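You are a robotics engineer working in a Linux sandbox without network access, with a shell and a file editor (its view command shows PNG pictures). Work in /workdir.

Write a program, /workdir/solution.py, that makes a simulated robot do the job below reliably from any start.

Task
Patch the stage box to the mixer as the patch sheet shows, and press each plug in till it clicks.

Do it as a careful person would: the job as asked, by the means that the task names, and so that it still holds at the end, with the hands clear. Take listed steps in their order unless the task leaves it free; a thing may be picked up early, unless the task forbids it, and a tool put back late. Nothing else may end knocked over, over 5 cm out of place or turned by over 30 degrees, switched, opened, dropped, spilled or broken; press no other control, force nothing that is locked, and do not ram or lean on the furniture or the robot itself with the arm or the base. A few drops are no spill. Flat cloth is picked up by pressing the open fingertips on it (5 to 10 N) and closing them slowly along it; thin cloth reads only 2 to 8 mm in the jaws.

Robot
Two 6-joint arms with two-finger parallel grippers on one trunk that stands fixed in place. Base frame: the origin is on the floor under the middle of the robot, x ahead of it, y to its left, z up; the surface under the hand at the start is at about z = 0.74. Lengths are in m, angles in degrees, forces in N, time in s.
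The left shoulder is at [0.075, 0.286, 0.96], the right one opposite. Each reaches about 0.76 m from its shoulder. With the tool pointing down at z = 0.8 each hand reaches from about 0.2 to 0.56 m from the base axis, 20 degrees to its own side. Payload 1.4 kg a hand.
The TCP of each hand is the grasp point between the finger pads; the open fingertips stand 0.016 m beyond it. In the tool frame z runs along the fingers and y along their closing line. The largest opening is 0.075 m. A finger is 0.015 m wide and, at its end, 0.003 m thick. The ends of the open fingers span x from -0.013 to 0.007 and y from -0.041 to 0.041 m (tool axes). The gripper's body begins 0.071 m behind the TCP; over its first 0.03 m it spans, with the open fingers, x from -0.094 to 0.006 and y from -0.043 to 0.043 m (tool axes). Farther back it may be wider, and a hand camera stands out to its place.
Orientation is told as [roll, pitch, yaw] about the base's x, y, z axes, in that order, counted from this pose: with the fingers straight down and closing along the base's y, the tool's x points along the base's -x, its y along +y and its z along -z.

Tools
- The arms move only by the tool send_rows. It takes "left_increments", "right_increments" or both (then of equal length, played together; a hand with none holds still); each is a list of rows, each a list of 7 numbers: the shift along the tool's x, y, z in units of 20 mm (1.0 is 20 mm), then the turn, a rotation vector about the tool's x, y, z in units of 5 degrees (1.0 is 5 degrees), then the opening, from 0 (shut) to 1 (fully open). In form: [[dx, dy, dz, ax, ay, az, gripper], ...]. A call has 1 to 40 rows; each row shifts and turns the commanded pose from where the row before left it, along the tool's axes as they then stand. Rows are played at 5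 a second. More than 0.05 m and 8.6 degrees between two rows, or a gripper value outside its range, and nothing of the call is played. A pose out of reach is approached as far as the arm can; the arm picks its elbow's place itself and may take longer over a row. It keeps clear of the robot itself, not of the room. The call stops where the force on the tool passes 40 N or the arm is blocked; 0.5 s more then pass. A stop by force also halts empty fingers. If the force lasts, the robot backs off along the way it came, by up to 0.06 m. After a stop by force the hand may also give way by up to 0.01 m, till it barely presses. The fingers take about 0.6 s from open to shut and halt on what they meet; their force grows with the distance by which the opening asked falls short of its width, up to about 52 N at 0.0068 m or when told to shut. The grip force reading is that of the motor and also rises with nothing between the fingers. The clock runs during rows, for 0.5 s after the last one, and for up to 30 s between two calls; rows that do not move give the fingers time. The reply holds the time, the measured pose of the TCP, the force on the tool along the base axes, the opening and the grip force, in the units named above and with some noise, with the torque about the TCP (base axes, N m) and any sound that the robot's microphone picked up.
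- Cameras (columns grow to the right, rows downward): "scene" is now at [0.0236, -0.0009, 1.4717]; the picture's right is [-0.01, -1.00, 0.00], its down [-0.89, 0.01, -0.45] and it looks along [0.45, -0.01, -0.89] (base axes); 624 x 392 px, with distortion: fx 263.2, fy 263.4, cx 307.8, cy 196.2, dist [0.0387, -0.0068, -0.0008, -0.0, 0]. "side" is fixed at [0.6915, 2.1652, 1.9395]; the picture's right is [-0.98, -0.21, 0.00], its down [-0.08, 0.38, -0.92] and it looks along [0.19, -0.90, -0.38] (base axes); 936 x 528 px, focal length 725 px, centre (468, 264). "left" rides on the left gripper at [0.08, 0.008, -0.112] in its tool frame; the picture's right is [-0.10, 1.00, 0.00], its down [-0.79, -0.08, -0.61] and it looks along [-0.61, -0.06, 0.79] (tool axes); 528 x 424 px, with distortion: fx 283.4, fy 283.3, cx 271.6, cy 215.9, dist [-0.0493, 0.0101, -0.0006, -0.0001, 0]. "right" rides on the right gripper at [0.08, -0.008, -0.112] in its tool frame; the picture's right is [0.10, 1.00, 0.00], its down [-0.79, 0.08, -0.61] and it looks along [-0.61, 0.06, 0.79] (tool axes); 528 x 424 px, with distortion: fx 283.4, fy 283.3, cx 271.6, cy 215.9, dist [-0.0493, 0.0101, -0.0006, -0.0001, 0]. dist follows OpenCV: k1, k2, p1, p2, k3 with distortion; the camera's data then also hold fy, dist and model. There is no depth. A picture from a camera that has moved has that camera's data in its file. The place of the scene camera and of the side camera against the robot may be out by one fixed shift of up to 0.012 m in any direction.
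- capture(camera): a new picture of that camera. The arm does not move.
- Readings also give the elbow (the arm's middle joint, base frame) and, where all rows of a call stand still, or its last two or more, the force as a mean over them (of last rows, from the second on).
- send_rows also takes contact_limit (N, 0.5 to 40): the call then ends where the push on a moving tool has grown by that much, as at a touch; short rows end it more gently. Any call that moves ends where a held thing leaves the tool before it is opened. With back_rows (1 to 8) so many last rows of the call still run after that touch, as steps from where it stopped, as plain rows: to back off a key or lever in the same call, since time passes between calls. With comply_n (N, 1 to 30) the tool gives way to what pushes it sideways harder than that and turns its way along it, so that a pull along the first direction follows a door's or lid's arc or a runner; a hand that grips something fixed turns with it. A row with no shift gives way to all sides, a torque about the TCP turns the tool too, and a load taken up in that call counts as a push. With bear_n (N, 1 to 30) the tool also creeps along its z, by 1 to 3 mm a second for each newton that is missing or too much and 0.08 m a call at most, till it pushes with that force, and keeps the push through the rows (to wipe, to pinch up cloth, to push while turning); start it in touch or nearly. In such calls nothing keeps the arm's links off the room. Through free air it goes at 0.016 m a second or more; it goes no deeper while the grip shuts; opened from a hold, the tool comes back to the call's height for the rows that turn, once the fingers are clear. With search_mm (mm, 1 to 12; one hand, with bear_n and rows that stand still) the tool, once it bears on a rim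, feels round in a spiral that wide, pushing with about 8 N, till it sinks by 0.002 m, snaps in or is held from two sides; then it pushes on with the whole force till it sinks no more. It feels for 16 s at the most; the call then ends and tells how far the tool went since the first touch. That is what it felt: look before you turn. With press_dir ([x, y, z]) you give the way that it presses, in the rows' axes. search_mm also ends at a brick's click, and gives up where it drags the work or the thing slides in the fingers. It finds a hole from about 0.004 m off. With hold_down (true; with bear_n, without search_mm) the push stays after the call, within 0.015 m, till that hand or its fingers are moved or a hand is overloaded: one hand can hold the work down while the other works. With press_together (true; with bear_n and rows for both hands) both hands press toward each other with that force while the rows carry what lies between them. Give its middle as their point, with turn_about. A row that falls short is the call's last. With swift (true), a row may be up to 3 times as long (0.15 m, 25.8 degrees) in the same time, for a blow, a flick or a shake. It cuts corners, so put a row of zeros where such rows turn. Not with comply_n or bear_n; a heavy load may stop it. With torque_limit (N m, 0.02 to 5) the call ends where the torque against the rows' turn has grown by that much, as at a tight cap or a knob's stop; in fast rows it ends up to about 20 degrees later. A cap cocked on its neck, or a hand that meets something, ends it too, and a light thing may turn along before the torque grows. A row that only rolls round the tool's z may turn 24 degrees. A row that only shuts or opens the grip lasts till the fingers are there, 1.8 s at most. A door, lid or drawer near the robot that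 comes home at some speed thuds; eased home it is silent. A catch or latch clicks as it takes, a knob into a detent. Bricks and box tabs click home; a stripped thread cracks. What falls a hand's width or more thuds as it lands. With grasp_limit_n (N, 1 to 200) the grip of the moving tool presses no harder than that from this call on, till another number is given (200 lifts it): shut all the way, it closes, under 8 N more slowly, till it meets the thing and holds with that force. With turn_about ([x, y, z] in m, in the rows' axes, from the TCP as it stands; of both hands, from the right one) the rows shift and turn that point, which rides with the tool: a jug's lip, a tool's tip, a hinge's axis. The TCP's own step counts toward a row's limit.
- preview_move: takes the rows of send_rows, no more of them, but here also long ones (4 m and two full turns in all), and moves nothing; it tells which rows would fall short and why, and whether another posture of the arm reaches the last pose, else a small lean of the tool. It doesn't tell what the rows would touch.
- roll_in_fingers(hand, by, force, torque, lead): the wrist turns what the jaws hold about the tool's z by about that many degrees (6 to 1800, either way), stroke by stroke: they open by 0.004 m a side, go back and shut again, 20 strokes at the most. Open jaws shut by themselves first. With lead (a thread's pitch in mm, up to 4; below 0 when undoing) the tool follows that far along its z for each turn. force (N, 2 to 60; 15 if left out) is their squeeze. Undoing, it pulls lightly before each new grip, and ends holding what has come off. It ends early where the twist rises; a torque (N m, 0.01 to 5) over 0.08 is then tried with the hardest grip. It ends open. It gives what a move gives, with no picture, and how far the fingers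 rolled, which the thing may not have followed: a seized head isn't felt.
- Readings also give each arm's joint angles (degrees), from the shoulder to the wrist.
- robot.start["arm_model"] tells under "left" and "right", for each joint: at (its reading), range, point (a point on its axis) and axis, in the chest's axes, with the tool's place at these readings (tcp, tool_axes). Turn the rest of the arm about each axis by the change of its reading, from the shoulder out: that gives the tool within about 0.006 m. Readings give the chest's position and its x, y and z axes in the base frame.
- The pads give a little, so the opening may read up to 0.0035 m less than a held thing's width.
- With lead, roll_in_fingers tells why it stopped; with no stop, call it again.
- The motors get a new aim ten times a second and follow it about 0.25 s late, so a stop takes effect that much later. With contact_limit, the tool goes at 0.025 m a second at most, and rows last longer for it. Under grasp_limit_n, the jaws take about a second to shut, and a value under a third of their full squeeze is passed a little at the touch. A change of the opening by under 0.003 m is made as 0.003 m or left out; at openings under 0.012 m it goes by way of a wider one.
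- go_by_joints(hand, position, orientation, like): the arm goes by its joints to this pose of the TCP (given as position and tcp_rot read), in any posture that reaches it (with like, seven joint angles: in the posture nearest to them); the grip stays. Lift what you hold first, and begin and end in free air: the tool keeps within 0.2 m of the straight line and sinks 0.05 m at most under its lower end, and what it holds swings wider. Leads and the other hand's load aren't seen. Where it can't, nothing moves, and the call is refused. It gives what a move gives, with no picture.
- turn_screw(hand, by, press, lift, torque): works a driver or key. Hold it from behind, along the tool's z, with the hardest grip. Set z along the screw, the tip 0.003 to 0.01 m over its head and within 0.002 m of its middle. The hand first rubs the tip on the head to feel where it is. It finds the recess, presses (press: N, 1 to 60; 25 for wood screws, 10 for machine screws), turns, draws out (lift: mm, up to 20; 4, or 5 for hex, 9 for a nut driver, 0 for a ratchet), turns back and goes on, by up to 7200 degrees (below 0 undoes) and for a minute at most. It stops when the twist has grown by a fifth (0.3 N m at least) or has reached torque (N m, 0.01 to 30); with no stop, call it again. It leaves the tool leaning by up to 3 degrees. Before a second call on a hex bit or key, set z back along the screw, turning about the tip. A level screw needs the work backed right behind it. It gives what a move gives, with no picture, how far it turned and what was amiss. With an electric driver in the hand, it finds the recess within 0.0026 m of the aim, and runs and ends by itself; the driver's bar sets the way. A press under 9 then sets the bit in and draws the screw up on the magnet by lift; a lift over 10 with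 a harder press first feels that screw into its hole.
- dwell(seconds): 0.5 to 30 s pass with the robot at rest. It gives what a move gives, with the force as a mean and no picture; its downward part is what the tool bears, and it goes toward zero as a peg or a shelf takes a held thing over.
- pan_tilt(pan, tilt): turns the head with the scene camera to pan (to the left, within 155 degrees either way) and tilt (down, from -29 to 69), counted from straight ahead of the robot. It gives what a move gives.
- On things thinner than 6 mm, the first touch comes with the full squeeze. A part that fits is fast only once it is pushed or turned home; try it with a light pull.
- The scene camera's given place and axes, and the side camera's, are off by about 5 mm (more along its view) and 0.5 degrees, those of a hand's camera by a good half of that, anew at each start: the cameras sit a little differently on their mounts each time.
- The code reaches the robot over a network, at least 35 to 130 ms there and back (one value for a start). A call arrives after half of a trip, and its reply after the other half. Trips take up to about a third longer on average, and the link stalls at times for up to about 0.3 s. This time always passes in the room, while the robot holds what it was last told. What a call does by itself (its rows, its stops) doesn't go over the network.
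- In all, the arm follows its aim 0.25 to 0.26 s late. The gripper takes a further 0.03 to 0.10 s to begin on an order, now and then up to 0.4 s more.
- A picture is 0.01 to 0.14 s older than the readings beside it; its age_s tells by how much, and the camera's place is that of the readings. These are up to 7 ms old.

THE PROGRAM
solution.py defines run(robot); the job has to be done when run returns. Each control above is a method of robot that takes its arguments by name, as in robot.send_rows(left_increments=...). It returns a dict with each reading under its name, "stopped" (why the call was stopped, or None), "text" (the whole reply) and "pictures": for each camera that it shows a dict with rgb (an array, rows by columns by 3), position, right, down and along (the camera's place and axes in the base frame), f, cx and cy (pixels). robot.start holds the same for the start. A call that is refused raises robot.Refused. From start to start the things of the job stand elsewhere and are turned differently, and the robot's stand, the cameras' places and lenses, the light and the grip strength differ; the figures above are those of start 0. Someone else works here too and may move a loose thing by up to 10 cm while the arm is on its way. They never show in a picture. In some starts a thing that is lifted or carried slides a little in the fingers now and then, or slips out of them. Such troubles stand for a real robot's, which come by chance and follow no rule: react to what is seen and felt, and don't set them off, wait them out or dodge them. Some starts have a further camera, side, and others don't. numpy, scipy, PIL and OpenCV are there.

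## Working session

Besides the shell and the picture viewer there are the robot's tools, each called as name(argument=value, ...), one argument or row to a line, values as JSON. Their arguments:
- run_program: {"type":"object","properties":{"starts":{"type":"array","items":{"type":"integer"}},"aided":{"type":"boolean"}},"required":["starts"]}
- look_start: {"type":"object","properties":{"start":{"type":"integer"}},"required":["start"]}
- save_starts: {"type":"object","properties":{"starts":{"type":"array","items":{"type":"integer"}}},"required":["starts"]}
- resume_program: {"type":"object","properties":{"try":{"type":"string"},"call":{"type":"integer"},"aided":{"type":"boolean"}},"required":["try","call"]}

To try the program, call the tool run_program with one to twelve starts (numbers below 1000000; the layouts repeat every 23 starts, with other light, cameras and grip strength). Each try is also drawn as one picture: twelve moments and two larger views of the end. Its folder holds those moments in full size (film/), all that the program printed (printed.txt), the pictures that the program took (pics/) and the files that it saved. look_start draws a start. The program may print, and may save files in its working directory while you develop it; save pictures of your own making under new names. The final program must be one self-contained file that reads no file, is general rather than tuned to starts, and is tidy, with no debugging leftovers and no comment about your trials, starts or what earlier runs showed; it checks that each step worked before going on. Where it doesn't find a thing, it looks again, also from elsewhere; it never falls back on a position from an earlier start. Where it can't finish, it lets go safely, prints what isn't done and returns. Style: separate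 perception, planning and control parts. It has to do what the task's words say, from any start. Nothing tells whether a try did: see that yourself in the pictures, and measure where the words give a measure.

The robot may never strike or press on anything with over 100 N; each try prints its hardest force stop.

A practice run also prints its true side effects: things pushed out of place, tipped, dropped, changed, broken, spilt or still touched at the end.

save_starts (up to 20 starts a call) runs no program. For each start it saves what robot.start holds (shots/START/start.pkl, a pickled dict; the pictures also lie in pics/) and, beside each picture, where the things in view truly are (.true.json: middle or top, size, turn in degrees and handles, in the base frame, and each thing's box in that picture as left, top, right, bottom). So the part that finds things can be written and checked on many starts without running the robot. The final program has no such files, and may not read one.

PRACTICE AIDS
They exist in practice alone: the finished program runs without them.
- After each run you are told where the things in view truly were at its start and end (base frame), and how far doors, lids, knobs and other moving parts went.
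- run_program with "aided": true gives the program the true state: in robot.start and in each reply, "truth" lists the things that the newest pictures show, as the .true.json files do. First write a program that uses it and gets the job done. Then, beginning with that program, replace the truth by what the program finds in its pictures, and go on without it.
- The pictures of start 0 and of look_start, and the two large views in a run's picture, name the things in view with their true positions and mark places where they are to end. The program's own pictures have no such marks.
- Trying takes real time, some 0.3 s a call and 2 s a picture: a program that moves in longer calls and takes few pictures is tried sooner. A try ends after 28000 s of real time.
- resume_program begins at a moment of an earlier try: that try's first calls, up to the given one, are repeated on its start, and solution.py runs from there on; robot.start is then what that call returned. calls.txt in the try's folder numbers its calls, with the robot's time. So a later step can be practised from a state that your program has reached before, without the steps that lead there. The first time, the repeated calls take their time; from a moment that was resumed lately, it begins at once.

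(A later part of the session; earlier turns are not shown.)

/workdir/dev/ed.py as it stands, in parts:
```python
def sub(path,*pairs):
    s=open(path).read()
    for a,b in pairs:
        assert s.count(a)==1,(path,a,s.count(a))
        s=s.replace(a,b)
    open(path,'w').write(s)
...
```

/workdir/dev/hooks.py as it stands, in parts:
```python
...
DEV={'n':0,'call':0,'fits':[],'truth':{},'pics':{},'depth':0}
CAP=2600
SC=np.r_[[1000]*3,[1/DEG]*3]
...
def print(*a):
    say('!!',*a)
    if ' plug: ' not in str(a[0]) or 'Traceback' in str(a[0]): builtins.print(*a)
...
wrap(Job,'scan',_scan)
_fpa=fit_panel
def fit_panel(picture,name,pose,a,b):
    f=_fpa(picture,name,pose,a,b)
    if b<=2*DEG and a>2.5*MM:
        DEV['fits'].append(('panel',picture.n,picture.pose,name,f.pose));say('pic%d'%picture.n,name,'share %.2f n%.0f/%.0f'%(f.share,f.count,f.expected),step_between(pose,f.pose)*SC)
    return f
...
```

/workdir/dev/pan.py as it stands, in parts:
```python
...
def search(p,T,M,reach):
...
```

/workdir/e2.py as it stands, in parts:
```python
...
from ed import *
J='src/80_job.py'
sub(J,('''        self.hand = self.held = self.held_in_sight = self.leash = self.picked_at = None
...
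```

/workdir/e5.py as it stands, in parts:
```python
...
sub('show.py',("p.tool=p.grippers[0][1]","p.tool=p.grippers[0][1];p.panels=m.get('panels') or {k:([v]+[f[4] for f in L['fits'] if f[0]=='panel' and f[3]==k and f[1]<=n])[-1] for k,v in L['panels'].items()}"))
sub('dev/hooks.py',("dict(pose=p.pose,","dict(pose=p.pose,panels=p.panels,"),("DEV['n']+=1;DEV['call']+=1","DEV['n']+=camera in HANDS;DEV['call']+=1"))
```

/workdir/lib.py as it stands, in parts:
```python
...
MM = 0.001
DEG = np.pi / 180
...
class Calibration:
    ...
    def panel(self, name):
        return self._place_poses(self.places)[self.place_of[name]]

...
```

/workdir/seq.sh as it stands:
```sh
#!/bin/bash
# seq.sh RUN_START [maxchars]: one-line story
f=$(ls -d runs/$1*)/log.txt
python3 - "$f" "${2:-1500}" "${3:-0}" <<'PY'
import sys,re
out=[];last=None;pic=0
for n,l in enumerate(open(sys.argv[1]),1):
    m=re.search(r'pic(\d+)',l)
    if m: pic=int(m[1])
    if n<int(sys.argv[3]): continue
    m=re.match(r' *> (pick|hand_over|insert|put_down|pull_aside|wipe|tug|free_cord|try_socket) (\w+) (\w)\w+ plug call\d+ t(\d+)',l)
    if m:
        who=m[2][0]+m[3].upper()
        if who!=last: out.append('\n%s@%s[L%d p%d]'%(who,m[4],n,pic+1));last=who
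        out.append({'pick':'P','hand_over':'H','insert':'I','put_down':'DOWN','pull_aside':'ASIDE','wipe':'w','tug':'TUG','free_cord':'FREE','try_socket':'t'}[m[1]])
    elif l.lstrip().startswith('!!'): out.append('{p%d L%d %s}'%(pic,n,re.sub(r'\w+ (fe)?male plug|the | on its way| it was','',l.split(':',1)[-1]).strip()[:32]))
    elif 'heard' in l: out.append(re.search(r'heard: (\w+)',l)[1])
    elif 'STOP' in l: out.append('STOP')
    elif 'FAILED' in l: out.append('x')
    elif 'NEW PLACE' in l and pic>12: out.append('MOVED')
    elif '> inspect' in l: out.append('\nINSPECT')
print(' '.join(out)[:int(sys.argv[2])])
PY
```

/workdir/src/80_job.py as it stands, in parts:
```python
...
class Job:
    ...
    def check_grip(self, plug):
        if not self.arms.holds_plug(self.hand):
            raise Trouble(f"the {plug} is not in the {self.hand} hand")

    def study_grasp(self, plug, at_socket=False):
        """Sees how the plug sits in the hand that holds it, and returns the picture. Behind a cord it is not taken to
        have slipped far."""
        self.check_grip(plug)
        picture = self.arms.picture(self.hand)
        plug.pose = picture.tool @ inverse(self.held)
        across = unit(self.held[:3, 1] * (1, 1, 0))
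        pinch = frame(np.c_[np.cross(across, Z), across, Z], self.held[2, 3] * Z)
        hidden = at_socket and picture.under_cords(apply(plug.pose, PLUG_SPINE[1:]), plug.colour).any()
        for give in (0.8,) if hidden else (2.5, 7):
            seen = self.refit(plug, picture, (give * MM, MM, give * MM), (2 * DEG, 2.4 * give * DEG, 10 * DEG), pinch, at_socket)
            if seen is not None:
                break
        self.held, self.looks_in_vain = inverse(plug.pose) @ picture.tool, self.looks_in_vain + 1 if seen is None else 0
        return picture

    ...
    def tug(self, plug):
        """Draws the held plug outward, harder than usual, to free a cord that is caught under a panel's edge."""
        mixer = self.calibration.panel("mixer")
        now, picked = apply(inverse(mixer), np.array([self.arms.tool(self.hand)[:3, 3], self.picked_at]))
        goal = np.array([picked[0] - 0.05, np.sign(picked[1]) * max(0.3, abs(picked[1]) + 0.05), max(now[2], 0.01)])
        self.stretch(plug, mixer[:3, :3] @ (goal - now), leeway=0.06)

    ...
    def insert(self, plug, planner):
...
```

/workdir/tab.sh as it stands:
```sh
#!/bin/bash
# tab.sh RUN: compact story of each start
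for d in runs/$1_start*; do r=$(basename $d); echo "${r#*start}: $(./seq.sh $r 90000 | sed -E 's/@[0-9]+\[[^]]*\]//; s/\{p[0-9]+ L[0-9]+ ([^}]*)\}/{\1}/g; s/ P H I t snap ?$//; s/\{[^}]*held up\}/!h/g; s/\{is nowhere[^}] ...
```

```bash
cd /workdir && cat > t82.py <<'EOF'
import glob,re,numpy as np
N=0
for d in [d for r in ('032','034','035','040') for d in sorted(glob.glob('runs/%s_*'%r))]:
    txt=open(d+'/log.txt').read().split('\n')
    for i in [i for i,l in enumerate(txt) if l.startswith(('> pick','> hand_over'))]:
        j=i+1
        while j<len(txt) and txt[j].startswith(' '): j+=1
        S=[np.array(re.search(r'\[(.*)\]',l)[1].split(),float) for l in txt[i:j] if l.startswith(' settle')]
        F=[np.linalg.norm(np.array(re.search(r' F \[(.*?)\]',l)[1].split(),float)) for l in txt[i:j] if re.match(r' *#',l)]
        N+=1
        if len(S)>1 and (np.linalg.norm(S[1][:3])>3.2) or F and max(F)>18: print(d[5:],i+1,*txt[i].split()[1:4],S[1][:3] if len(S)>1 else '','F%.0f'%max(F+[0]),txt[j][:70] if txt[j].startswith('!!') else '')
print(N)
EOF
python3 t82.py; grep -h "passed its limit" runs/03[245]_*/log.txt | wc -l;  grep -c "passed its limit" runs/03[245]_*/log.txt | grep -v ":0"; grep -n thud runs/03[245]_*/log.txt runs/040*/log.txt | cut -c1-160
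```

```text
032_start59 569 pick blue male [ 0.3 -2.5 -2. ] F0 
032_start61 473 pick yellow male [-5.5  3.8 -2.7] F0 
032_start62 644 pick blue male [ 0.6  6.6 -2. ] F0 
032_start63 489 pick red male [-1.3 -2.9 -0.8] F0 
032_start64 633 pick blue male [ 0.6 -1.1 -4. ] F0 
032_start65 254 pick blue female [ 0.1  4.2 -1.8] F0 
032_start65 301 pick blue female [ -1.2  -0.3 -13.3] F0 !! blue female plug: the blue female plug is not in the left hand
032_start73 563 hand_over yellow male [ 2.8 -0.3 -1.9] F0 
032_start81 198 hand_over orange female [ 0.8  1.6 -2.7] F0 !! orange female plug: the right hand missed the orange female plug
032_start83 356 pick red female [-0.5 -0.4 -4.1] F0 
032_start83 542 pick blue male [ 2.   1.4 -2.8] F0 
034_start68 616 pick blue male [ 0.   5.4 -0.6] F0 
034_start69 173 pick orange female [-2.1  2.8 -3.4] F0 
034_start69 309 pick yellow female [-0.2  0.4 -3.5] F0 
034_start69 581 pick blue male [ 2.1  2.1 -3.4] F0 
034_start70 781 pick yellow male [-2.6  0.3 -1.9] F0 
034_start71 121 pick blue female [ 0.5 -0.7 -3.3] F0 
034_start71 583 pick blue male [ 0.3  3.4 -0.6] F0 
034_start74 165 pick orange female [-0.  -0.7 -4.2] F0 
034_start74 288 pick yellow female [-1.4 -0.7 -5.1] F0 
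034_start75 653 pick blue male [ 1.1 -1.2 -3.7] F0 
034_start76 287 pick yellow female [ 0.1  0.2 -3.9] F0 
034_start76 488 pick yellow male [-0.5 -0.4 -4. ] F0 
034_start76 546 pick blue male [ 1.   3.5 -3.3] F0 
034_start80 556 pick blue male [ 0.6 -4.  -1.8] F0 
034_start80 754 pick blue female [-7.5  3.1 -6.1] F0 
034_start85 881 pick green female [-3.2 -6.8 -4.9] F0 
035_start101 709 pick green male [-2.6 -2.  -5.6] F0 !! green male plug: the green male plug is not in the right hand
035_start106 366 pick red female [-0.   0.1 -3.7] F0 
035_start106 568 pick blue male [ 1.4  1.1 -4.9] F0 
035_start108 609 pick blue male [  3.6  -0.9 -12.9] F0 !! blue male plug: the blue male plug is not in the right hand
035_start108 640 pick blue male [ 1.8  4.  -3.4] F0 
035_start108 710 pick green male [-0.6 -2.2 -4.5] F0 
035_start84 35 pick green female [-0.8  4.8 -2.4] F0 
035_start84 235 pick orange male [ 1.4 -1.6 -4.6] F0 
035_start87 568 pick blue male [ 0.5 -3.  -1.5] F0 
035_start88 233 pick blue female [ 0.8  3.6 -1.4] F0 
035_start89 617 pick blue male [ 0.9  0.4 -4.8] F0 
040_start107 35 pick green female [-0.2  5.2 -0.8] F0 
040_start110 586 pick blue male [ 0.  -0.4 -8. ] F0 !! blue male plug: the blue male plug is not in the left hand
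040_start110 1663 hand_over green male [ 1.   2.2 -2.1] F0 
040_start124 528 pick yellow male [-1.3  2.4 -3. ] F0 
040_start90 574 pick blue male [ 1.8  0.9 -3.6] F0 
040_start90 647 hand_over green male [-3.9  1.1  2.6] F0 
040_start92 183 pick orange female [-1.4  2.9 -3.5] F0 
040_start94 1290 pick green female [ 3.4 -0.1 -2.4] F0 
040_start94 1509 pick blue male [ 2.2  1.1 -3.7] F0 
040_start97 296 pick yellow female [-1.7 -1.2 -4.3] F0 
040_start97 625 pick blue male [ 0.7  1.3 -6.2] F25 !! blue male plug: the blue male plug is not in the left hand
040_start99 292 pick yellow female [-0.5  0.2 -3.5] F0 
040_start99 369 hand_over red female [-0.8  3.2 -0.1] F0 
040_start99 530 pick blue male [ 2.1  2.1 -3.1] F0 
1239
4
runs/032_start62/log.txt:1
runs/032_start73/log.txt:1
runs/034_start71/log.txt:1
runs/035_start96/log.txt:1
runs/032_start64/log.txt:233:  #372 left {} t474 F [-1.3  1.4 -1.6] w 0.0 STOP stopped in row 4 (left hand): the held thing left the tool; the commanded pose is
runs/034_start67/log.txt:113: #191 left {} t260 F [ 0.6  0.1 -1.9] w 0.0 STOP stopped in row 4 (left hand): the held thing left the tool; the commanded pose is 
runs/034_start85/log.txt:773: #1550 right {} t1923 F [ 0.5  0.1 -0.6] w 0.0317   ['heard: thud']
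runs/035_start108/log.txt:585: #1105 right {} t1331 F [-1.3  0.2 -2.5] w 0.0323   ['heard: thud, thud']
runs/035_start89/log.txt:246: #427 left {} t540 F [ 0.3  0.2 -1.3] w 0.0 STOP stopped in row 4 (left hand): the held thing left the tool; the commanded pose is 
runs/040_start131/log.txt:890:  #1478 right {} t1779 F [ 2.6 -2.   2.5] w 0.0325   ['heard: thud']
```

```bash
cd /workdir && for r in 032_start62 034_start71 035_start96; do echo == $r; grep -B7 -A2 "passed its limit" runs/$r/log.txt | cut -c1-190; done; sed -n 600,622p runs/040_start131/log.txt | cut -c1-150;  sed -n 519,545p runs/040_start110/log.txt | cut -c1-150
```

```text
== 032_start62
 pic138 right fit red male share 0.93 n68 sc4.0 fr0.28 st1 [ 0.4 -0.2  0.2 -0.  -0.2  0.4] 
 study_grasp right N7 b-137 f-31 w18.5
 follow lag [  2.    1.3 -10.9] F [-2.3  0.6 -2.8]
 pic139 left fit red male share 0.92 n70 sc4.0 fr0.39 st1 [-5.8  3.6  1.1  1.4  1.  -2.9] 
 settle [-1.6  0.8  0.6 -0.1 -0.8 -0.1]
 pic140 left fit red male share 0.92 n68 sc4.1 fr0.39 st1 [ 0.2  0.9 -1.6 -0.2  0.5  3.2] 
 settle [-0.3 -0.7 -0.4  0.2  0.  -0.2]
 #868 right {} t1048 F [0.3 0.9 1.6] w 0.0323 STOP stopped in row 3 (left hand): the force on the tool passed its limit at 40 N (the readings are from after the stop); the commanded pose is 
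 follow FAILED lag [ 1.7 -0.1  1.   0.2 -0.5 -0.1] right miss [-114.8  389.9  -51.7  -75.2  -30.8   52.2] goal [ 270. -400. 1020.] q [-25.8  -6.8 101.6  78.9  84.6 -23.2] now [ 35.7 -12.8 14
 > give_way ('right',) call868 t1048 cpu95
== 034_start71
  scan pic151 bm[371 154 745]
  pic151 mixer share 1.00 n38/38 [-3.3 -1.5 -1.3 -0.6  0.1 -0.5]
  pic151 stage box share 0.97 n59/61 [-2.6 -1.7 -3.9  0.5  0.2 -0.1]
 picks ['5.2 left N6 b114 f167 o29', '5.6 left N8 b102 f167 o29']
 pic152 left fit blue male share 0.89 n49 sc2.2 fr0.74 st0 [ 2.5  0.1  3.6  1.2 -1.2 -0. ] 
 settle [ 1.1  0.6 -0.2 -0.  -0.   0.3]
 pic153 left fit blue male share 0.85 n42 sc2.0 fr0.73 st0 [-0.5  0.1  0.4 -0.2  0.1  0.1] 
 #1144 left {} t1395 F [2.1 0.5 1. ] w 0.0287 STOP stopped in row 3 (left hand): the force on the tool passed its limit at 40 N (the readings are from after the stop); the commanded pose is 
 follow FAILED lag [-0.9  0.7 -0.4  0.1 -0.1 -0.2] left miss [ 0.6  0.5 -3.4  0.   0.   0.1] goal [356.  159.5 758.3] q [ 21.4  22.6 139.5 -12.3  84.8  16.2] now [ 21.3  21.7 140.  -11.9  84
!! blue male plug: the left hand did not get to its place
== 035_start96
  press 8N [-1.6 -0.6  6.5 -0.   0.5 -0.1]
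  pic37 right fit green female share 0.96 n58 sc3.7 fr0.21 st1 [ 0.1 -0.  -0.  -0.  -0.1  0.1] 
  study_grasp right R33 b35 f-17 w18.4
  pic37 stage box share 0.98 n144/146 [-1.7 -0.8 -2.5 -0.1  0.4 -0.2]
  sight_socket tip [-0.8  0.2 -2.7] tilt [-0.1  0.4  0.1] F [-0.6 -0.5  6.4]
  > drive_home green female plug call220 t283 cpu36
   press 10N [-2.2 -0.1  4.1  0.1  0.4  0. ]
   #222 right {} t286 F [0.3 0.7 1.5] w 0.0184 STOP stopped in row 3 (right hand): the force on the tool passed its limit at 40 N (the readings are from after the stop); the commanded pose i
   press 14N [-0.1 -1.7  1.2 -0.1 -0.2 -0.1]
   press 0N [-0.6 -0.9  1.2 -0.1 -0.2  0. ]
 settle [ 1.1 -0.4 -0.  -0.1  0.2 -0. ]
 pic145 left fit blue male share 0.88 n48 sc3.1 fr0.55 st0 [-1.5  0.7  0.1 -0.1 -0.5 11.6] 
 settle [-0.3  0.3  0.4 -0.1 -0.2 -0.1]
 pic146 left fit blue male share 0.87 n30 sc3.1 fr0.54 st0 [ 0.5 -0.9  0.9 -0.6 -2.4  5.1] 
 study_grasp left N-1 b108 f-169 w18.2
> hand_over blue male plug call1005 t1195 cpu99
 next_hand_over R34 b32 f45 at [ 475.   10. 1012.] gap 10
 pic147 left fit blue male share 0.81 n28 sc2.8 fr0.30 st0 [-1.2 -0.1  1.2  0.2 -0.6 -0. ] 
 study_grasp left N-2 b108 f-169 w18.2
 pic148 right fit blue male share 0.82 n41 sc3.2 fr0.65 st0 [-3.4  0.5  3.1 -1.   5.9  1.1] 
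 next_hand_over R34 b32 f45 at [261.  18. 976.] gap 11
 pic149 left fit blue male share 0.75 n29 sc3.3 fr0.43 st0 [-0.9 -1.2  0.2 -1.8  1.2 -0.1] 
 study_grasp left N-2 b106 f-110 w18.2
 pic150 right fit blue male share 0.77 n38 sc3.4 fr0.30 st0 [ 2.1 -0.7 -0.3  0.1 -0.1 -0. ] 
 next_hand_over R34 b32 f45 at [259.  28. 972.] gap 7
 pic151 left fit blue male share 0.80 n32 sc3.1 fr0.47 st0 [ 0.3 -1.6  2.7 -0.6 -0.6  6.8] 
 study_grasp left N-5 b105 f-77 w18.2
 pic152 right fit blue male share 0.77 n59 sc2.6 fr0.39 st1 [ 0.7 -0.5 -2.4  1.  -0.1 71.2] 
 settle [-1.6 -0.5 -0.2  0.1 -0.1  0.1]
 pic153 right fit blue male share 0.76 n57 sc2.6 fr0.34 st1 [-0.8  0.4 -0.   0.3 -0.7 58.8] 
 settle [-0.3  0.1 -0.2  0.1 -0.  -0. ]
 pic154 right fit blue male share 0.82 n53 sc3.1 fr0.48 st1 [-0.1  1.1 -0.4  0.6  1.3  4. ] 
 study_grasp right R35 b33 f-25 w18.5
 picks ['4.2 left N6 b135 f168 o38', '4.5 left N5 b125 f-179 o38']
 settle [ 0.9 -1.7  0.6  0.1  0.  -0.2]
 settle [-0.   0.1  0.8 -0.1 -0.   0.1]
 study_grasp left N7 b135 f168 w18.2
> hand_over yellow male plug call1091 t1292 cpu81
 next_hand_over R32 b19 f-45 at [293. -55. 964.] gap 7
 study_grasp left N7 b135 f168 w18.2
 pic142 right fit yellow male share 0.96 n72 sc3.9 fr0.42 st1 [  0.1  -0.7  -3.6   1.   -1.3 -34. ] 
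 settle [ 0.5 -0.3  0.1  0.1 -0.2 -0.2]
 pic143 right fit yellow male share 0.95 n72 sc3.8 fr0.50 st1 [ 1.1  0.1 -0.4 -0.2  0.2 -0.2] 
 settle [-0.9  0.7 -0.8 -0.  -0.1 -0. ]
 grip w32.0
!! yellow male plug: the right hand missed the yellow male plug
> recover yellow male plug call1114 t1321 cpu83
> hand_over yellow male plug call1128 t1336 cpu84
 next_hand_over R34 b32 f-15 at [ 337.  -41. 1016.] gap 7
 study_grasp left N7 b135 f-158 w18.2
 pic145 right fit yellow male share 0.96 n73 sc4.0 fr0.49 st1 [-0.7 -1.5 -2.5  1.3 -1.7  0.4] 
 settle [ 1.1 -0.2 -0.9  0.2  0.2  0.2]
 pic146 right fit yellow male share 0.95 n72 sc4.0 fr0.50 st1 [ 1.   0.4  0.1 -0.1 -0.1  0.2] 
 settle [-0.6  0.2 -0.5 -0.  -0.3 -0.1]
 grip w29.5
!! yellow male plug: the right hand missed the yellow male plug
> recover yellow male plug call1143 t1353 cpu85
> hand_over yellow male plug call1158 t1369 cpu86
 next_hand_over R32 b19 f-45 at [327. -33. 970.] gap 7
 study_grasp left N7 b135 f-159 w18.2
```

```bash
cd /workdir && cat > e3.py <<'EOF'
import sys;sys.path.insert(0,'dev')
from ed import *
J='src/80_job.py'
sub(J,('''        mixer = self.calibration.panel("mixer")
        now, picked''','''        self.check_grip(plug)
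        mixer = self.calibration.panel("mixer")
        now, picked'''))
sub('dev/hooks.py',('''_fpa=fit_panel
def fit_panel(picture,name,pose,a,b):
    f=_fpa(picture,name,pose,a,b)
    if b<=2*DEG and a>2.5*MM:
''','''_fpa=track_panel
def track_panel(picture,name,pose,a,b):
    f=_fpa(picture,name,pose,a,b)
    if 1:
'''),('CAP=2600','CAP=2800'))
EOF
python3 e3.py && python3 build.py && python3 build.py dev/hooks.py && python3 -c "import solution" && rm -rf src_040b && cp -r src src_041; df -h . | tail -1
```

```text
/dev/vda        252G  5.8G   76G   8% /
```

run_program(
  starts=[117,133,154,91,93,95,98,102,105,109,111,112],
)

```text
start 117: the program ran to its end; ended at 1612 s after 1326 calls; force stops 0; side effects: none; picture: runs/041_start117/film.png
truly, at the start (base frame, m): red lead middle [0.467, -0.35, 0.744]; red female plug middle [0.322, -0.355, 0.75], turned 69.0 degrees; red male plug middle [0.332, -0.404, 0.75], turned 95.0 degrees; blue lead middle [0.482, 0.205, 0.744]; blue female plug middle [0.339, 0.225, 0.75], turned 99.0 degrees; blue male plug middle [0.339, 0.175, 0.75], turned 76.0 degrees; yellow lead middle [0.399, 0.381, 0.744]; yellow female plug middle [0.261, 0.424, 0.75], turned 65.0 degrees; yellow male plug middle [0.253, 0.374, 0.75], turned -89.0 degrees; green lead middle [0.525, -0.319, 0.745]; green female plug middle [0.418, -0.223, 0.75], turned -124.0 degrees; green male plug middle [0.39, -0.26, 0.75], turned -70.0 degrees; orange lead middle [0.366, 0.262, 0.745]; orange female plug middle [0.253, 0.252, 0.75], turned -44.0 degrees; orange male plug middle [0.237, 0.204, 0.75], turned -105.0 degrees; six channel mixer middle [0.339, -0.008, 0.77], turned -92.0 degrees
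truly, at the end (base frame, m): red lead middle [0.516, -0.003, 0.893]; red female plug middle [0.508, 0.1, 0.817], turned -1.0 degrees; red male plug middle [0.407, 0.011, 0.816], turned -2.0 degrees; blue lead middle [0.48, 0.034, 0.911]; blue female plug middle [0.508, 0.056, 0.817], turned 2.0 degrees; blue male plug middle [0.41, 0.099, 0.816], turned -3.0 degrees; yellow lead middle [0.488, -0.005, 0.896]; yellow female plug middle [0.508, 0.011, 0.817], turned 0.0 degrees; yellow male plug middle [0.401, -0.121, 0.816], turned -1.0 degrees; green lead middle [0.517, 0.02, 0.907]; green female plug middle [0.508, -0.076, 0.817], turned -1.0 degrees; green male plug middle [0.408, 0.055, 0.816], turned -3.0 degrees; orange lead middle [0.438, -0.102, 0.841]; orange female plug middle [0.508, -0.12, 0.817], turned 2.0 degrees; orange male plug middle [0.403, -0.077, 0.816], turned -2.0 degrees
All leads are patched as the sheet shows.
SEATED 10

start 133: the program ran to its end; ended at 1762 s after 1409 calls; force stops 0; side effects: none; picture: runs/041_start133/film.png
truly, at the start (base frame, m): red lead middle [0.408, -0.413, 0.744]; red female plug middle [0.264, -0.404, 0.75], turned 91.0 degrees; red male plug middle [0.268, -0.453, 0.75], turned -62.0 degrees; blue lead middle [0.393, 0.14, 0.744]; blue female plug middle [0.248, 0.141, 0.75], turned -76.0 degrees; blue male plug middle [0.255, 0.092, 0.75], turned 82.0 degrees; yellow lead middle [0.524, 0.374, 0.744]; yellow female plug middle [0.38, 0.362, 0.75], turned 87.0 degrees; yellow male plug middle [0.391, 0.313, 0.75], turned -67.0 degrees; green lead middle [0.523, -0.32, 0.744]; green female plug middle [0.404, -0.31, 0.75], turned 104.0 degrees; green male plug middle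 [0.426, -0.355, 0.75], turned -61.0 degrees; orange lead middle [0.555, 0.232, 0.744]; orange female plug middle [0.413, 0.261, 0.75], turned 71.0 degrees; orange male plug middle [0.41, 0.211, 0.75], turned -83.0 degrees; six channel mixer middle [0.325, -0.113, 0.77], turned -91.0 degrees
truly, at the end (base frame, m): red lead middle [0.483, -0.101, 0.844]; red female plug middle [0.513, 0.004, 0.817], turned -2.0 degrees; red male plug middle [0.392, -0.092, 0.816], turned -2.0 degrees; blue lead middle [0.494, 0.038, 0.852]; blue female plug middle [0.511, -0.041, 0.817], turned -4.0 degrees; blue male plug middle [0.395, -0.004, 0.816], turned -1.0 degrees; yellow lead middle [0.499, -0.2, 0.881]; yellow female plug middle [0.51, -0.085, 0.817], turned -2.0 degrees; yellow male plug middle [0.389, -0.224, 0.816], turned -1.0 degrees; green lead middle [0.462, -0.169, 0.877]; green female plug middle [0.506, -0.173, 0.817], turned -3.0 degrees; green male plug middle [0.394, -0.048, 0.816], turned -1.0 degrees; orange lead middle [0.498, -0.196, 0.842]; orange female plug middle [0.504, -0.217, 0.817], turned -2.0 degrees; orange male plug middle [0.389, -0.18, 0.816], turned -4.0 degrees; six channel mixer middle [0.325, -0.113, 0.77], turned -91.0 degrees
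All leads are patched as the sheet shows.
SEATED 10

start 154: the program ran to its end; ended at 1585 s after 1309 calls; force stops 0; side effects: none; picture: runs/041_start154/film.png
truly, at the start (base frame, m): red lead middle [0.405, -0.38, 0.744]; red female plug middle [0.287, -0.296, 0.75], turned 59.0 degrees; red male plug middle [0.264, -0.341, 0.75], turned -93.0 degrees; blue lead middle [0.477, 0.262, 0.744]; blue female plug middle [0.344, 0.291, 0.75], turned 91.0 degrees; blue male plug middle [0.343, 0.241, 0.75], turned -82.0 degrees; yellow lead middle [0.437, 0.424, 0.745]; yellow female plug middle [0.308, 0.488, 0.75], turned -102.0 degrees; yellow male plug middle [0.291, 0.442, 0.75], turned -86.0 degrees; green lead middle [0.415, -0.276, 0.744]; green female plug middle [0.307, -0.18, 0.75], turned -116.0 degrees; green male plug middle [0.279, -0.221, 0.75], turned -105.0 degrees; orange lead middle [0.312, 0.38, 0.744]; orange female plug middle [0.181, 0.319, 0.75], turned 150.0 degrees; orange male plug middle [0.208, 0.277, 0.75], turned -69.0 degrees; six channel mixer middle [0.27, 0.049, 0.77], turned -91.0 degrees
truly, at the end (base frame, m): red lead middle [0.462, 0.071, 0.88]; red female plug middle [0.443, 0.154, 0.817], turned -1.0 degrees; red male plug middle [0.336, 0.07, 0.816], turned -1.0 degrees; blue lead middle [0.369, 0.12, 0.858]; blue female plug middle [0.443, 0.11, 0.817], turned 0.0 degrees; blue male plug middle [0.338, 0.158, 0.816], turned 0.0 degrees; yellow lead middle [0.443, -0.041, 0.892]; yellow female plug middle [0.442, 0.066, 0.817], turned -1.0 degrees; yellow male plug middle [0.334, -0.062, 0.816], turned -1.0 degrees; green lead middle [0.448, 0.072, 0.892]; green female plug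 middle [0.442, -0.022, 0.817], turned -2.0 degrees; green male plug middle [0.337, 0.114, 0.816], turned -1.0 degrees; orange lead middle [0.438, 0.006, 0.847]; orange female plug middle [0.441, -0.066, 0.817], turned 0.0 degrees; orange male plug middle [0.334, -0.018, 0.816], turned 0.0 degrees; six channel mixer middle [0.27, 0.049, 0.77], turned -91.0 degrees
All leads are patched as the sheet shows.
SEATED 10

start 91: the program ran to its end; ended at 1747 s after 1449 calls; force stops 0; side effects: none; picture: runs/041_start91/film.png
truly, at the start (base frame, m): red lead middle [0.542, -0.425, 0.744]; red female plug middle [0.436, -0.326, 0.75], turned 52.0 degrees; red male plug middle [0.407, -0.368, 0.75], turned -101.0 degrees; blue lead middle [0.545, 0.265, 0.744]; blue female plug middle [0.408, 0.219, 0.75], turned -57.0 degrees; blue male plug middle [0.43, 0.174, 0.75], turned 101.0 degrees; yellow lead middle [0.517, 0.524, 0.744]; yellow female plug middle [0.386, 0.462, 0.75], turned 108.0 degrees; yellow male plug middle [0.414, 0.421, 0.75], turned -46.0 degrees; green lead middle [0.534, -0.205, 0.744]; green female plug middle [0.389, -0.202, 0.75], turned -76.0 degrees; green male plug middle [0.395, -0.251, 0.75], turned -64.0 degrees; orange lead middle [0.502, 0.389, 0.744]; orange female plug middle [0.362, 0.352, 0.75], turned 97.0 degrees; orange male plug middle [0.382, 0.306, 0.75], turned -57.0 degrees; six channel mixer middle [0.342, -0.018, 0.77], turned -91.0 degrees
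truly, at the end (base frame, m): red lead middle [0.445, 0.12, 0.845]; red female plug middle [0.508, 0.1, 0.817], turned 0.0 degrees; red male plug middle [0.408, 0.003, 0.816], turned -1.0 degrees; blue lead middle [0.488, 0.149, 0.871]; blue female plug middle [0.507, 0.059, 0.819], turned 0.0 degrees; blue male plug middle [0.41, 0.091, 0.816], turned 1.0 degrees; yellow lead middle [0.499, -0.097, 0.86]; yellow female plug middle [0.508, 0.011, 0.817], turned 1.0 degrees; yellow male plug middle [0.407, -0.129, 0.817], turned 1.0 degrees; green lead middle [0.509, 0.021, 0.892]; green female plug middle [0.508, -0.076, 0.817], turned -1.0 degrees; green male plug middle [0.41, 0.047, 0.816], turned -1.0 degrees; orange lead middle [0.45, -0.173, 0.85]; orange female plug middle [0.507, -0.12, 0.817], turned -1.0 degrees; orange male plug middle [0.407, -0.085, 0.816], turned -3.0 degrees
All leads are patched as the sheet shows.
SEATED 10

start 93: the program ran to its end; ended at 1816 s after 1411 calls; force stops 0; side effects: none; picture: runs/041_start93/film.png
truly, at the start (base frame, m): red lead middle [0.589, -0.496, 0.744]; red female plug middle [0.449, -0.459, 0.75], turned 80.0 degrees; red male plug middle [0.443, -0.509, 0.75], turned -73.0 degrees; blue lead middle [0.533, 0.068, 0.744]; blue female plug middle [0.389, 0.083, 0.75], turned -81.0 degrees; blue male plug middle [0.392, 0.033, 0.75], turned 77.0 degrees; yellow lead middle [0.57, 0.346, 0.744]; yellow female plug middle [0.428, 0.32, 0.75], turned 93.0 degrees; yellow male plug middle [0.444, 0.273, 0.75], turned -61.0 degrees; green lead middle [0.475, -0.419, 0.744]; green female plug middle [0.341, -0.368, 0.75], turned -147.0 degrees; green male plug middle [0.327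, -0.416, 0.75], turned 146.0 degrees; orange lead middle [0.565, 0.151, 0.744]; orange female plug middle [0.422, 0.176, 0.75], turned 73.0 degrees; orange male plug middle [0.421, 0.126, 0.75], turned -81.0 degrees; six channel mixer middle [0.425, -0.16, 0.77], turned -90.0 degrees
truly, at the end (base frame, m): red lead middle [0.607, -0.151, 0.878]; red female plug middle [0.604, -0.044, 0.817], turned -2.0 degrees; red male plug middle [0.492, -0.138, 0.816], turned 0.0 degrees; blue lead middle [0.604, -0.049, 0.839]; blue female plug middle [0.603, -0.088, 0.817], turned -1.0 degrees; blue male plug middle [0.492, -0.051, 0.816], turned -1.0 degrees; yellow lead middle [0.564, -0.164, 0.879]; yellow female plug middle [0.601, -0.132, 0.817], turned -2.0 degrees; yellow male plug middle [0.491, -0.27, 0.816], turned 1.0 degrees; green lead middle [0.539, -0.227, 0.874]; green female plug middle [0.597, -0.219, 0.817], turned -3.0 degrees; green male plug middle [0.491, -0.094, 0.816], turned 1.0 degrees; orange lead middle [0.572, -0.241, 0.833]; orange female plug middle [0.596, -0.263, 0.817], turned -1.0 degrees; orange male plug middle [0.491, -0.226, 0.816], turned 2.0 degrees; six channel mixer middle [0.425, -0.16, 0.77], turned -90.0 degrees
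All leads are patched as the sheet shows.
SEATED 10 oF1 bM1

start 95: the program ran to its end; ended at 1655 s after 1271 calls; force stops 0; side effects: none; picture: runs/041_start95/film.png
truly, at the start (base frame, m): red lead middle [0.448, -0.426, 0.744]; red female plug middle [0.312, -0.378, 0.75], turned 75.0 degrees; red male plug middle [0.302, -0.427, 0.75], turned -77.0 degrees; blue lead middle [0.57, 0.145, 0.744]; blue female plug middle [0.427, 0.173, 0.75], turned -86.0 degrees; blue male plug middle [0.425, 0.123, 0.75], turned 72.0 degrees; yellow lead middle [0.525, 0.449, 0.745]; yellow female plug middle [0.393, 0.387, 0.75], turned -54.0 degrees; yellow male plug middle [0.422, 0.345, 0.75], turned 25.0 degrees; green lead middle [0.578, -0.361, 0.744]; green female plug middle [0.467, -0.269, 0.75], turned -114.0 degrees; green male plug middle [0.441, -0.311, 0.75], turned -103.0 degrees; orange lead middle [0.438, 0.342, 0.744]; orange female plug middle [0.309, 0.276, 0.75], turned 127.0 degrees; orange male plug middle [0.337, 0.235, 0.75], turned 133.0 degrees; six channel mixer middle [0.394, -0.057, 0.77], turned -90.0 degrees
truly, at the end (base frame, m): red lead middle [0.586, -0.005, 0.844]; red female plug middle [0.568, 0.072, 0.817], turned -2.0 degrees; red male plug middle [0.46, -0.034, 0.816], turned -1.0 degrees; blue lead middle [0.559, 0.023, 0.848]; blue female plug middle [0.568, 0.027, 0.817], turned 1.0 degrees; blue male plug middle [0.46, 0.053, 0.817], turned 0.0 degrees; yellow lead middle [0.528, -0.074, 0.869]; yellow female plug middle [0.569, -0.017, 0.817], turned 1.0 degrees; yellow male plug middle [0.461, -0.166, 0.816], turned 1.0 degrees; green lead middle [0.501, -0.116, 0.862]; green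 female plug middle [0.569, -0.104, 0.817], turned -2.0 degrees; green male plug middle [0.461, 0.009, 0.816], turned 0.0 degrees; orange lead middle [0.58, -0.102, 0.84]; orange female plug middle [0.569, -0.149, 0.817], turned 1.0 degrees; orange male plug middle [0.461, -0.122, 0.816], turned 1.0 degrees; six channel mixer middle [0.394, -0.057, 0.77], turned -90.0 degrees
All leads are patched as the sheet shows.
SEATED 10

start 98: the program ran to its end; ended at 1653 s after 1387 calls; force stops 0; side effects: none; picture: runs/041_start98/film.png
truly, at the start (base frame, m): red lead middle [0.508, -0.355, 0.744]; red female plug middle [0.365, -0.377, 0.75], turned 103.0 degrees; red male plug middle [0.38, -0.425, 0.75], turned -49.0 degrees; blue lead middle [0.444, 0.155, 0.744]; blue female plug middle [0.302, 0.182, 0.75], turned -86.0 degrees; blue male plug middle [0.3, 0.132, 0.75], turned 72.0 degrees; yellow lead middle [0.478, 0.451, 0.744]; yellow female plug middle [0.344, 0.397, 0.75], turned 104.0 degrees; yellow male plug middle [0.369, 0.354, 0.75], turned -50.0 degrees; green lead middle [0.417, -0.307, 0.744]; green female plug middle [0.292, -0.271, 0.75], turned 74.0 degrees; green male plug middle [0.269, -0.315, 0.75], turned -140.0 degrees; orange lead middle [0.432, 0.257, 0.744]; orange female plug middle [0.291, 0.292, 0.75], turned 68.0 degrees; orange male plug middle [0.286, 0.242, 0.75], turned -86.0 degrees; six channel mixer middle [0.33, -0.058, 0.77], turned -88.0 degrees
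truly, at the end (base frame, m): red lead middle [0.489, -0.032, 0.858]; red female plug middle [0.508, 0.05, 0.817], turned 0.0 degrees; red male plug middle [0.395, -0.034, 0.816], turned 3.0 degrees; blue lead middle [0.508, 0.053, 0.839]; blue female plug middle [0.508, 0.006, 0.817], turned 0.0 degrees; blue male plug middle [0.393, 0.054, 0.816], turned 3.0 degrees; yellow lead middle [0.504, -0.147, 0.883]; yellow female plug middle [0.508, -0.038, 0.817], turned 1.0 degrees; yellow male plug middle [0.399, -0.166, 0.816], turned 2.0 degrees; green lead middle [0.464, -0.087, 0.876]; green female plug middle [0.508, -0.126, 0.817], turned -1.0 degrees; green male plug middle [0.394, 0.009, 0.816], turned 2.0 degrees; orange lead middle [0.506, -0.105, 0.842]; orange female plug middle [0.508, -0.17, 0.817], turned 0.0 degrees; orange male plug middle [0.398, -0.122, 0.816], turned 3.0 degrees; six channel mixer middle [0.33, -0.058, 0.77], turned -88.0 degrees
All leads are patched as the sheet shows.
SEATED 10

start 102: the program ran to its end; ended at 1610 s after 1344 calls; force stops 0; side effects: none; picture: runs/041_start102/film.png
truly, at the start (base frame, m): red lead middle [0.592, -0.473, 0.744]; red female plug middle [0.448, -0.472, 0.75], turned 94.0 degrees; red male plug middle [0.455, -0.522, 0.75], turned -58.0 degrees; blue lead middle [0.491, 0.094, 0.744]; blue female plug middle [0.347, 0.079, 0.75], turned -69.0 degrees; blue male plug middle [0.359, 0.031, 0.75], turned 89.0 degrees; yellow lead middle [0.498, 0.295, 0.744]; yellow female plug middle [0.354, 0.285, 0.75], turned 86.0 degrees; yellow male plug middle [0.364, 0.236, 0.75], turned -68.0 degrees; green lead middle [0.504, -0.391, 0.744]; green female plug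 middle [0.361, -0.368, 0.75], turned -84.0 degrees; green male plug middle [0.36, -0.418, 0.75], turned -73.0 degrees; orange lead middle [0.528, 0.196, 0.744]; orange female plug middle [0.384, 0.183, 0.75], turned 87.0 degrees; orange male plug middle [0.395, 0.135, 0.75], turned -67.0 degrees; six channel mixer middle [0.368, -0.156, 0.77], turned -91.0 degrees
truly, at the end (base frame, m): red lead middle [0.55, -0.135, 0.912]; red female plug middle [0.538, -0.048, 0.817], turned -2.0 degrees; red male plug middle [0.435, -0.135, 0.816], turned -1.0 degrees; blue lead middle [0.525, -0.07, 0.842]; blue female plug middle [0.538, -0.092, 0.817], turned 0.0 degrees; blue male plug middle [0.438, -0.047, 0.816], turned 0.0 degrees; yellow lead middle [0.531, -0.216, 0.925]; yellow female plug middle [0.537, -0.136, 0.817], turned -1.0 degrees; yellow male plug middle [0.432, -0.267, 0.816], turned -2.0 degrees; green lead middle [0.525, -0.156, 0.935]; green female plug middle [0.537, -0.224, 0.817], turned 1.0 degrees; green male plug middle [0.437, -0.091, 0.816], turned -5.0 degrees; orange lead middle [0.527, -0.254, 0.923]; orange female plug middle [0.535, -0.268, 0.817], turned 0.0 degrees; orange male plug middle [0.433, -0.223, 0.816], turned -1.0 degrees; six channel mixer middle [0.368, -0.156, 0.77], turned -91.0 degrees
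All leads are patched as the sheet shows.
SEATED 10 oM1

start 105: the program ran to its end; ended at 1637 s after 1291 calls; force stops 0; side effects: none; picture: runs/041_start105/film.png
truly, at the start (base frame, m): red lead middle [0.494, -0.458, 0.744]; red female plug middle [0.368, -0.389, 0.75], turned 66.0 degrees; red male plug middle [0.35, -0.435, 0.75], turned -87.0 degrees; blue lead middle [0.442, 0.15, 0.744]; blue female plug middle [0.299, 0.173, 0.75], turned -84.0 degrees; blue male plug middle [0.298, 0.123, 0.75], turned 74.0 degrees; yellow lead middle [0.521, 0.445, 0.744]; yellow female plug middle [0.382, 0.408, 0.75], turned 98.0 degrees; yellow male plug middle [0.401, 0.362, 0.75], turned -57.0 degrees; green lead middle [0.495, -0.264, 0.744]; green female plug middle [0.35, -0.261, 0.75], turned -76.0 degrees; green male plug middle [0.356, -0.31, 0.75], turned -64.0 degrees; orange lead middle [0.478, 0.229, 0.744]; orange female plug middle [0.343, 0.28, 0.75], turned 62.0 degrees; orange male plug middle [0.332, 0.231, 0.75], turned -93.0 degrees; six channel mixer middle [0.324, -0.069, 0.77], turned -90.0 degrees
truly, at the end (base frame, m): red lead middle [0.5, -0.073, 0.874]; red female plug middle [0.507, 0.036, 0.817], turned -5.0 degrees; red male plug middle [0.391, -0.047, 0.816], turned 0.0 degrees; blue lead middle [0.478, 0.017, 0.844]; blue female plug middle [0.504, -0.008, 0.817], turned -2.0 degrees; blue male plug middle [0.392, 0.041, 0.817], turned 0.0 degrees; yellow lead middle [0.484, -0.139, 0.869]; yellow female plug middle [0.501, -0.051, 0.816], turned -3.0 degrees; yellow male plug middle [0.39, -0.179, 0.816], turned 2.0 degrees; green lead middle [0.452, -0.137, 0.876]; green female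 plug middle [0.496, -0.139, 0.817], turned -5.0 degrees; green male plug middle [0.392, -0.003, 0.816], turned 0.0 degrees; orange lead middle [0.486, -0.164, 0.838]; orange female plug middle [0.493, -0.183, 0.817], turned -3.0 degrees; orange male plug middle [0.39, -0.135, 0.816], turned -2.0 degrees; six channel mixer middle [0.324, -0.069, 0.77], turned -90.0 degrees
All leads are patched as the sheet shows.
SEATED 10

start 109: the program ran to its end; ended at 1878 s after 1523 calls; force stops 0; side effects: none; picture: runs/041_start109/film.png
truly, at the start (base frame, m): red lead middle [0.526, -0.415, 0.744]; red female plug middle [0.419, -0.317, 0.75], turned 52.0 degrees; red male plug middle [0.391, -0.359, 0.75], turned -100.0 degrees; blue lead middle [0.466, 0.259, 0.744]; blue female plug middle [0.324, 0.231, 0.75], turned -64.0 degrees; blue male plug middle [0.341, 0.184, 0.75], turned 94.0 degrees; yellow lead middle [0.524, 0.493, 0.744]; yellow female plug middle [0.39, 0.44, 0.75], turned 104.0 degrees; yellow male plug middle [0.415, 0.396, 0.75], turned -50.0 degrees; green lead middle [0.462, -0.194, 0.744]; green female plug middle [0.316, -0.206, 0.75], turned -129.0 degrees; green male plug middle [0.331, -0.253, 0.75], turned -178.0 degrees; orange lead middle [0.461, 0.348, 0.744]; orange female plug middle [0.317, 0.357, 0.75], turned 79.0 degrees; orange male plug middle [0.321, 0.307, 0.75], turned -75.0 degrees; six channel mixer middle [0.339, -0.005, 0.77], turned -91.0 degrees
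truly, at the end (base frame, m): red lead middle [0.509, -0.005, 0.894]; red female plug middle [0.507, 0.1, 0.817], turned 1.0 degrees; red male plug middle [0.406, 0.015, 0.816], turned -1.0 degrees; blue lead middle [0.507, 0.084, 0.829]; blue female plug middle [0.508, 0.056, 0.817], turned 1.0 degrees; blue male plug middle [0.408, 0.104, 0.816], turned -1.0 degrees; yellow lead middle [0.504, -0.027, 0.897]; yellow female plug middle [0.508, 0.011, 0.817], turned 0.0 degrees; yellow male plug middle [0.403, -0.116, 0.816], turned -1.0 degrees; green lead middle [0.462, -0.068, 0.903]; green female plug middle [0.508, -0.076, 0.817], turned -2.0 degrees; green male plug middle [0.408, 0.059, 0.816], turned -1.0 degrees; orange lead middle [0.514, -0.057, 0.842]; orange female plug middle [0.508, -0.12, 0.819], turned 1.0 degrees; orange male plug middle [0.404, -0.073, 0.817], turned -1.0 degrees
All leads are patched as the sheet shows.
SEATED 10 bM4

start 111: the program ran to its end; ended at 1822 s after 1494 calls; force stops 1, the hardest at 40 N; side effects: none; picture: runs/041_start111/film.png
truly, at the start (base frame, m): red lead middle [0.559, -0.476, 0.744]; red female plug middle [0.419, -0.442, 0.75], turned 81.0 degrees; red male plug middle [0.414, -0.492, 0.75], turned -71.0 degrees; blue lead middle [0.64, 0.086, 0.745]; blue female plug middle [0.497, 0.105, 0.75], turned -11.0 degrees; blue male plug middle [0.496, 0.055, 0.75], turned 89.0 degrees; yellow lead middle [0.484, 0.281, 0.744]; yellow female plug middle [0.342, 0.309, 0.75], turned 71.0 degrees; yellow male plug middle [0.34, 0.259, 0.75], turned -83.0 degrees; green lead middle [0.465, -0.396, 0.744]; green female plug middle [0.321, -0.383, 0.75], turned -80.0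 degrees; green male plug middle [0.324, -0.433, 0.75], turned -69.0 degrees; orange lead middle [0.519, 0.115, 0.744]; orange female plug middle [0.374, 0.104, 0.75], turned 105.0 degrees; orange male plug middle [0.386, 0.055, 0.75], turned -73.0 degrees; six channel mixer middle [0.422, -0.156, 0.77], turned -93.0 degrees
truly, at the end (base frame, m): red lead middle [0.612, -0.133, 0.865]; red female plug middle [0.592, -0.032, 0.817], turned -1.0 degrees; red male plug middle [0.49, -0.137, 0.816], turned -3.0 degrees; blue lead middle [0.552, -0.077, 0.832]; blue female plug middle [0.593, -0.077, 0.817], turned 2.0 degrees; blue male plug middle [0.493, -0.049, 0.816], turned -3.0 degrees; yellow lead middle [0.587, -0.228, 0.903]; yellow female plug middle [0.592, -0.121, 0.817], turned 2.0 degrees; yellow male plug middle [0.484, -0.269, 0.816], turned -2.0 degrees; green lead middle [0.531, -0.219, 0.872]; green female plug middle [0.594, -0.208, 0.817], turned -3.0 degrees; green male plug middle [0.491, -0.093, 0.816], turned -2.0 degrees; orange lead middle [0.555, -0.223, 0.826]; orange female plug middle [0.594, -0.253, 0.817], turned 1.0 degrees; orange male plug middle [0.485, -0.225, 0.816], turned 2.0 degrees; six channel mixer middle [0.422, -0.156, 0.77], turned -93.0 degrees
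All leads are patched as the sheet shows.
SEATED 10 yM1 bF3

start 112: the program ran to its end; ended at 1712 s after 1365 calls; force stops 1, the hardest at 40 N; side effects: none; picture: runs/041_start112/film.png
truly, at the start (base frame, m): red lead middle [0.488, -0.42, 0.744]; red female plug middle [0.344, -0.404, 0.75], turned 88.0 degrees; red male plug middle [0.346, -0.454, 0.75], turned -65.0 degrees; blue lead middle [0.511, 0.124, 0.744]; blue female plug middle [0.368, 0.142, 0.75], turned -83.0 degrees; blue male plug middle [0.369, 0.092, 0.75], turned 76.0 degrees; yellow lead middle [0.57, 0.337, 0.744]; yellow female plug middle [0.427, 0.314, 0.75], turned 96.0 degrees; yellow male plug middle [0.442, 0.266, 0.75], turned 26.0 degrees; green lead middle [0.461, -0.318, 0.744]; green female plug middle [0.32, -0.281, 0.75], turned -89.0 degrees; green male plug middle [0.315, -0.331, 0.75], turned -78.0 degrees; orange lead middle [0.44, 0.248, 0.744]; orange female plug middle [0.296, 0.258, 0.75], turned -155.0 degrees; orange male plug middle [0.3, 0.208, 0.75], turned -76.0 degrees; six channel mixer middle [0.378, -0.106, 0.77], turned -88.0 degrees
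truly, at the end (base frame, m): red lead middle [0.561, -0.093, 0.872]; red female plug middle [0.552, 0.015, 0.817], turned -2.0 degrees; red male plug middle [0.444, -0.081, 0.816], turned 2.0 degrees; blue lead middle [0.534, 0.004, 0.839]; blue female plug middle [0.552, -0.029, 0.817], turned 0.0 degrees; blue male plug middle [0.44, 0.007, 0.816], turned 3.0 degrees; yellow lead middle [0.532, -0.101, 0.871]; yellow female plug middle [0.552, -0.074, 0.817], turned 0.0 degrees; yellow male plug middle [0.449, -0.213, 0.816], turned 3.0 degrees; green lead middle [0.48, -0.163, 0.863]; green female plug middle [0.55, -0.161, 0.817], turned -2.0 degrees; green male plug middle [0.442, -0.037, 0.816], turned 2.0 degrees; orange lead middle [0.533, -0.13, 0.84]; orange female plug middle [0.55, -0.205, 0.817], turned 1.0 degrees; orange male plug middle [0.447, -0.169, 0.816], turned 3.0 degrees; six channel mixer middle [0.378, -0.106, 0.77], turned -88.0 degrees
All leads are patched as the sheet shows.
SEATED 10 oM1
```

```bash
cd /workdir; ./tab.sh 041 60 16; grep -c "pop" runs/041_*/log.txt | grep -v ":0"; for s in 91 109; do grep "look_into" runs/041_start$s/log.txt | cut -c1-330; done; for r in 041_start111 041_start112; do echo == $r; grep -B7 -A3 "passed its limit" runs/$r/log.txt | cut -c1-190; done; grep -n thud runs/041_*/log.txt | cut -c1-200
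```

```text
102:  gF:PHHIt. bF oF oM:PHI!?HHIt. yF rF rM yM bM gM:PHHIt. IN:SPECT!?!? 
105:  gF bF oF oM yF rF rM yM bM gM:PHItt. IN:SPECT!?!? 
109:  gF bF oF oM yF rF:PHItt. rM:PDOWN yM:PHHIt. bM:PH!ethudP!gP!nP!nPHHIt. gM:PHItt. IN:SPECT!?!? 
111:  gF:PHHIt. oF oM:PHHHIt. bF:P!exPHSTOPx!hPHSTOPx!h rF rM yF bF bM:PHItt. yM:PH!mHIt. gM:PHItt. IN:SPECT!?!? 
112:  gF:PHHIt. bF oF oM:P!n yF:PHItSTOPt. rF rM yM bM gM:PHHIt. IN:SPECT!?!? 
117:  gF bF oF oM yF:PHHIt. rF rM yM:PHHIt. bM gM IN:SPECT!?!? 
133:  gF:PHHIt. bF:PHHItt. oF oM yF rF:PHHIt. rM yM bM:PHHIt. gM IN:SPECT!?!? 
154:  gF bF oF:PIt. oM yF:PHItt. rF rM yM bM gM:PHHItt. IN:SPECT!?!? 
91:  gF bF oF oM yF rF rM yM:PHHHIt. bM gM:PHHxIt. IN:SPECT!?!? 
93:  gF:PHHIt. bF oF:PSTOPxTUG!e oM:PHHIt. yF rF rM yM bM:PHI!?HHIt. gM IN:SPECT!?!? 
95:  gF bF:PHIt.x oF oM yF rF:PHItt. rM yM bM gM:PHHIt. IN:SPECT!?!? 
98:  gF:PHHIt. bF:PHHIt. oF oM yF rF rM yM bM gM:PHHHIt. IN:SPECT!?!? 
 look_into_sockets {'orange male plug': np.float64(0.2), 'red male plug': np.float64(-0.4), 'yellow male plug': np.float64(1.1), 'blue male plug': np.float64(0.1), 'green male plug': np.float64(0.0)}
 look_into_sockets {'green female plug': np.float64(0.5), 'blue female plug': np.float64(3.1), 'orange female plug': np.float64(0.5), 'yellow female plug': np.float64(-0.3), 'red female plug': np.float64(0.3)}
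 look_into_sockets {'orange male plug': np.float64(1.0), 'red male plug': np.float64(0.2), 'yellow male plug': np.float64(0.6), 'blue male plug': np.float64(0.7), 'green male plug': np.float64(0.3)}
 look_into_sockets {'green female plug': np.float64(0.9), 'blue female plug': np.float64(0.6), 'yellow female plug': np.float64(0.3), 'red female plug': np.float64(0.4), 'orange female plug': np.float64(2.1)}
== 041_start111
  pic167 right fit yellow male share 0.87 n51 sc3.3 fr0.27 st1 [-0.1 -0.1  0.1 -0.   0.  -0.2] 
  study_grasp right R33 b32 f-5 w18.1
  pic167 mixer share 0.93 n110/118 [-2.8  0.1 -3.3 -0.2  0.5 -0.1]
  sight_socket tip [-0.2 -0.  -2.2] tilt [ 0.  0. -0.] F [ 2.8 -0.1  4.7]
  > drive_home yellow male plug call1290 t1564 cpu138
   press 10N [-2.1  0.2  4.3 -0.1  0.3  0. ]
   press 14N [-3.3 -0.4  2.5 -0.1  0.7 -0. ]
   #1293 right {} t1568 F [-1.6 -0.1  3.1] w 0.0181 STOP stopped in row 3 (right hand): the force on the tool passed its limit at 40 N (the readings are from after the stop); the commanded p
   press 18N [-0.3 -0.7  2.4 -0.3  0.2 -0.2]
   press 0N [-0.2 -1.   2.2 -0.1  0.2 -0.1]
> pick green male plug call1307 t1583 cpu138
== 041_start112
  sight_socket tip [ 2.6 -0.4  5.9] tilt [-0.  -0.8 -0.3] F [-3.3 -1.4  4.9]
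  settle [-5.2 -3.1 -0.1  0.5 -1.1  0.2]
  pic104 right fit yellow female share 0.94 n56 sc3.5 fr0.16 st1 [-0.1 -0.  -0.2 -0.1  0.6 -0.1] 
  study_grasp right R33 b33 f-0 w18.2
  pic104 stage box share 0.94 n168/180 [-2.2  3.2 -2.8  0.2  0.4  0.1]
  sight_socket tip [ 5.2 -4.9  3.7] tilt [-0.5 -0.7 -0.8] F [ 0.7 -1.5  9.1]
  follow lag [ 6.3 -4.4  5.8] F [-0.3 -1.7 10.1]
  #672 right {} t860 F [-0.2  0.6  0. ] w 0.0182 STOP stopped in row 3 (right hand): the force on the tool passed its limit at 40 N (the readings are from after the stop); the commanded pose
  press 3N [13.  -6.7 17.9 -0.5 -2.8 -1.1]
  press 8N [ 8.2 -4.7 13.3 -0.4 -1.5 -0.7]
  pic105 right fit yellow female share 0.86 n52 sc3.5 fr0.15 st1 [-0.3 -0.1  0.1 -0.1  0.   0. ] 
runs/041_start109/log.txt:610: #1183 right {} t1420 F [ 0.1 -0.2 -0.9] w 0.0316   ['heard: thud']
```

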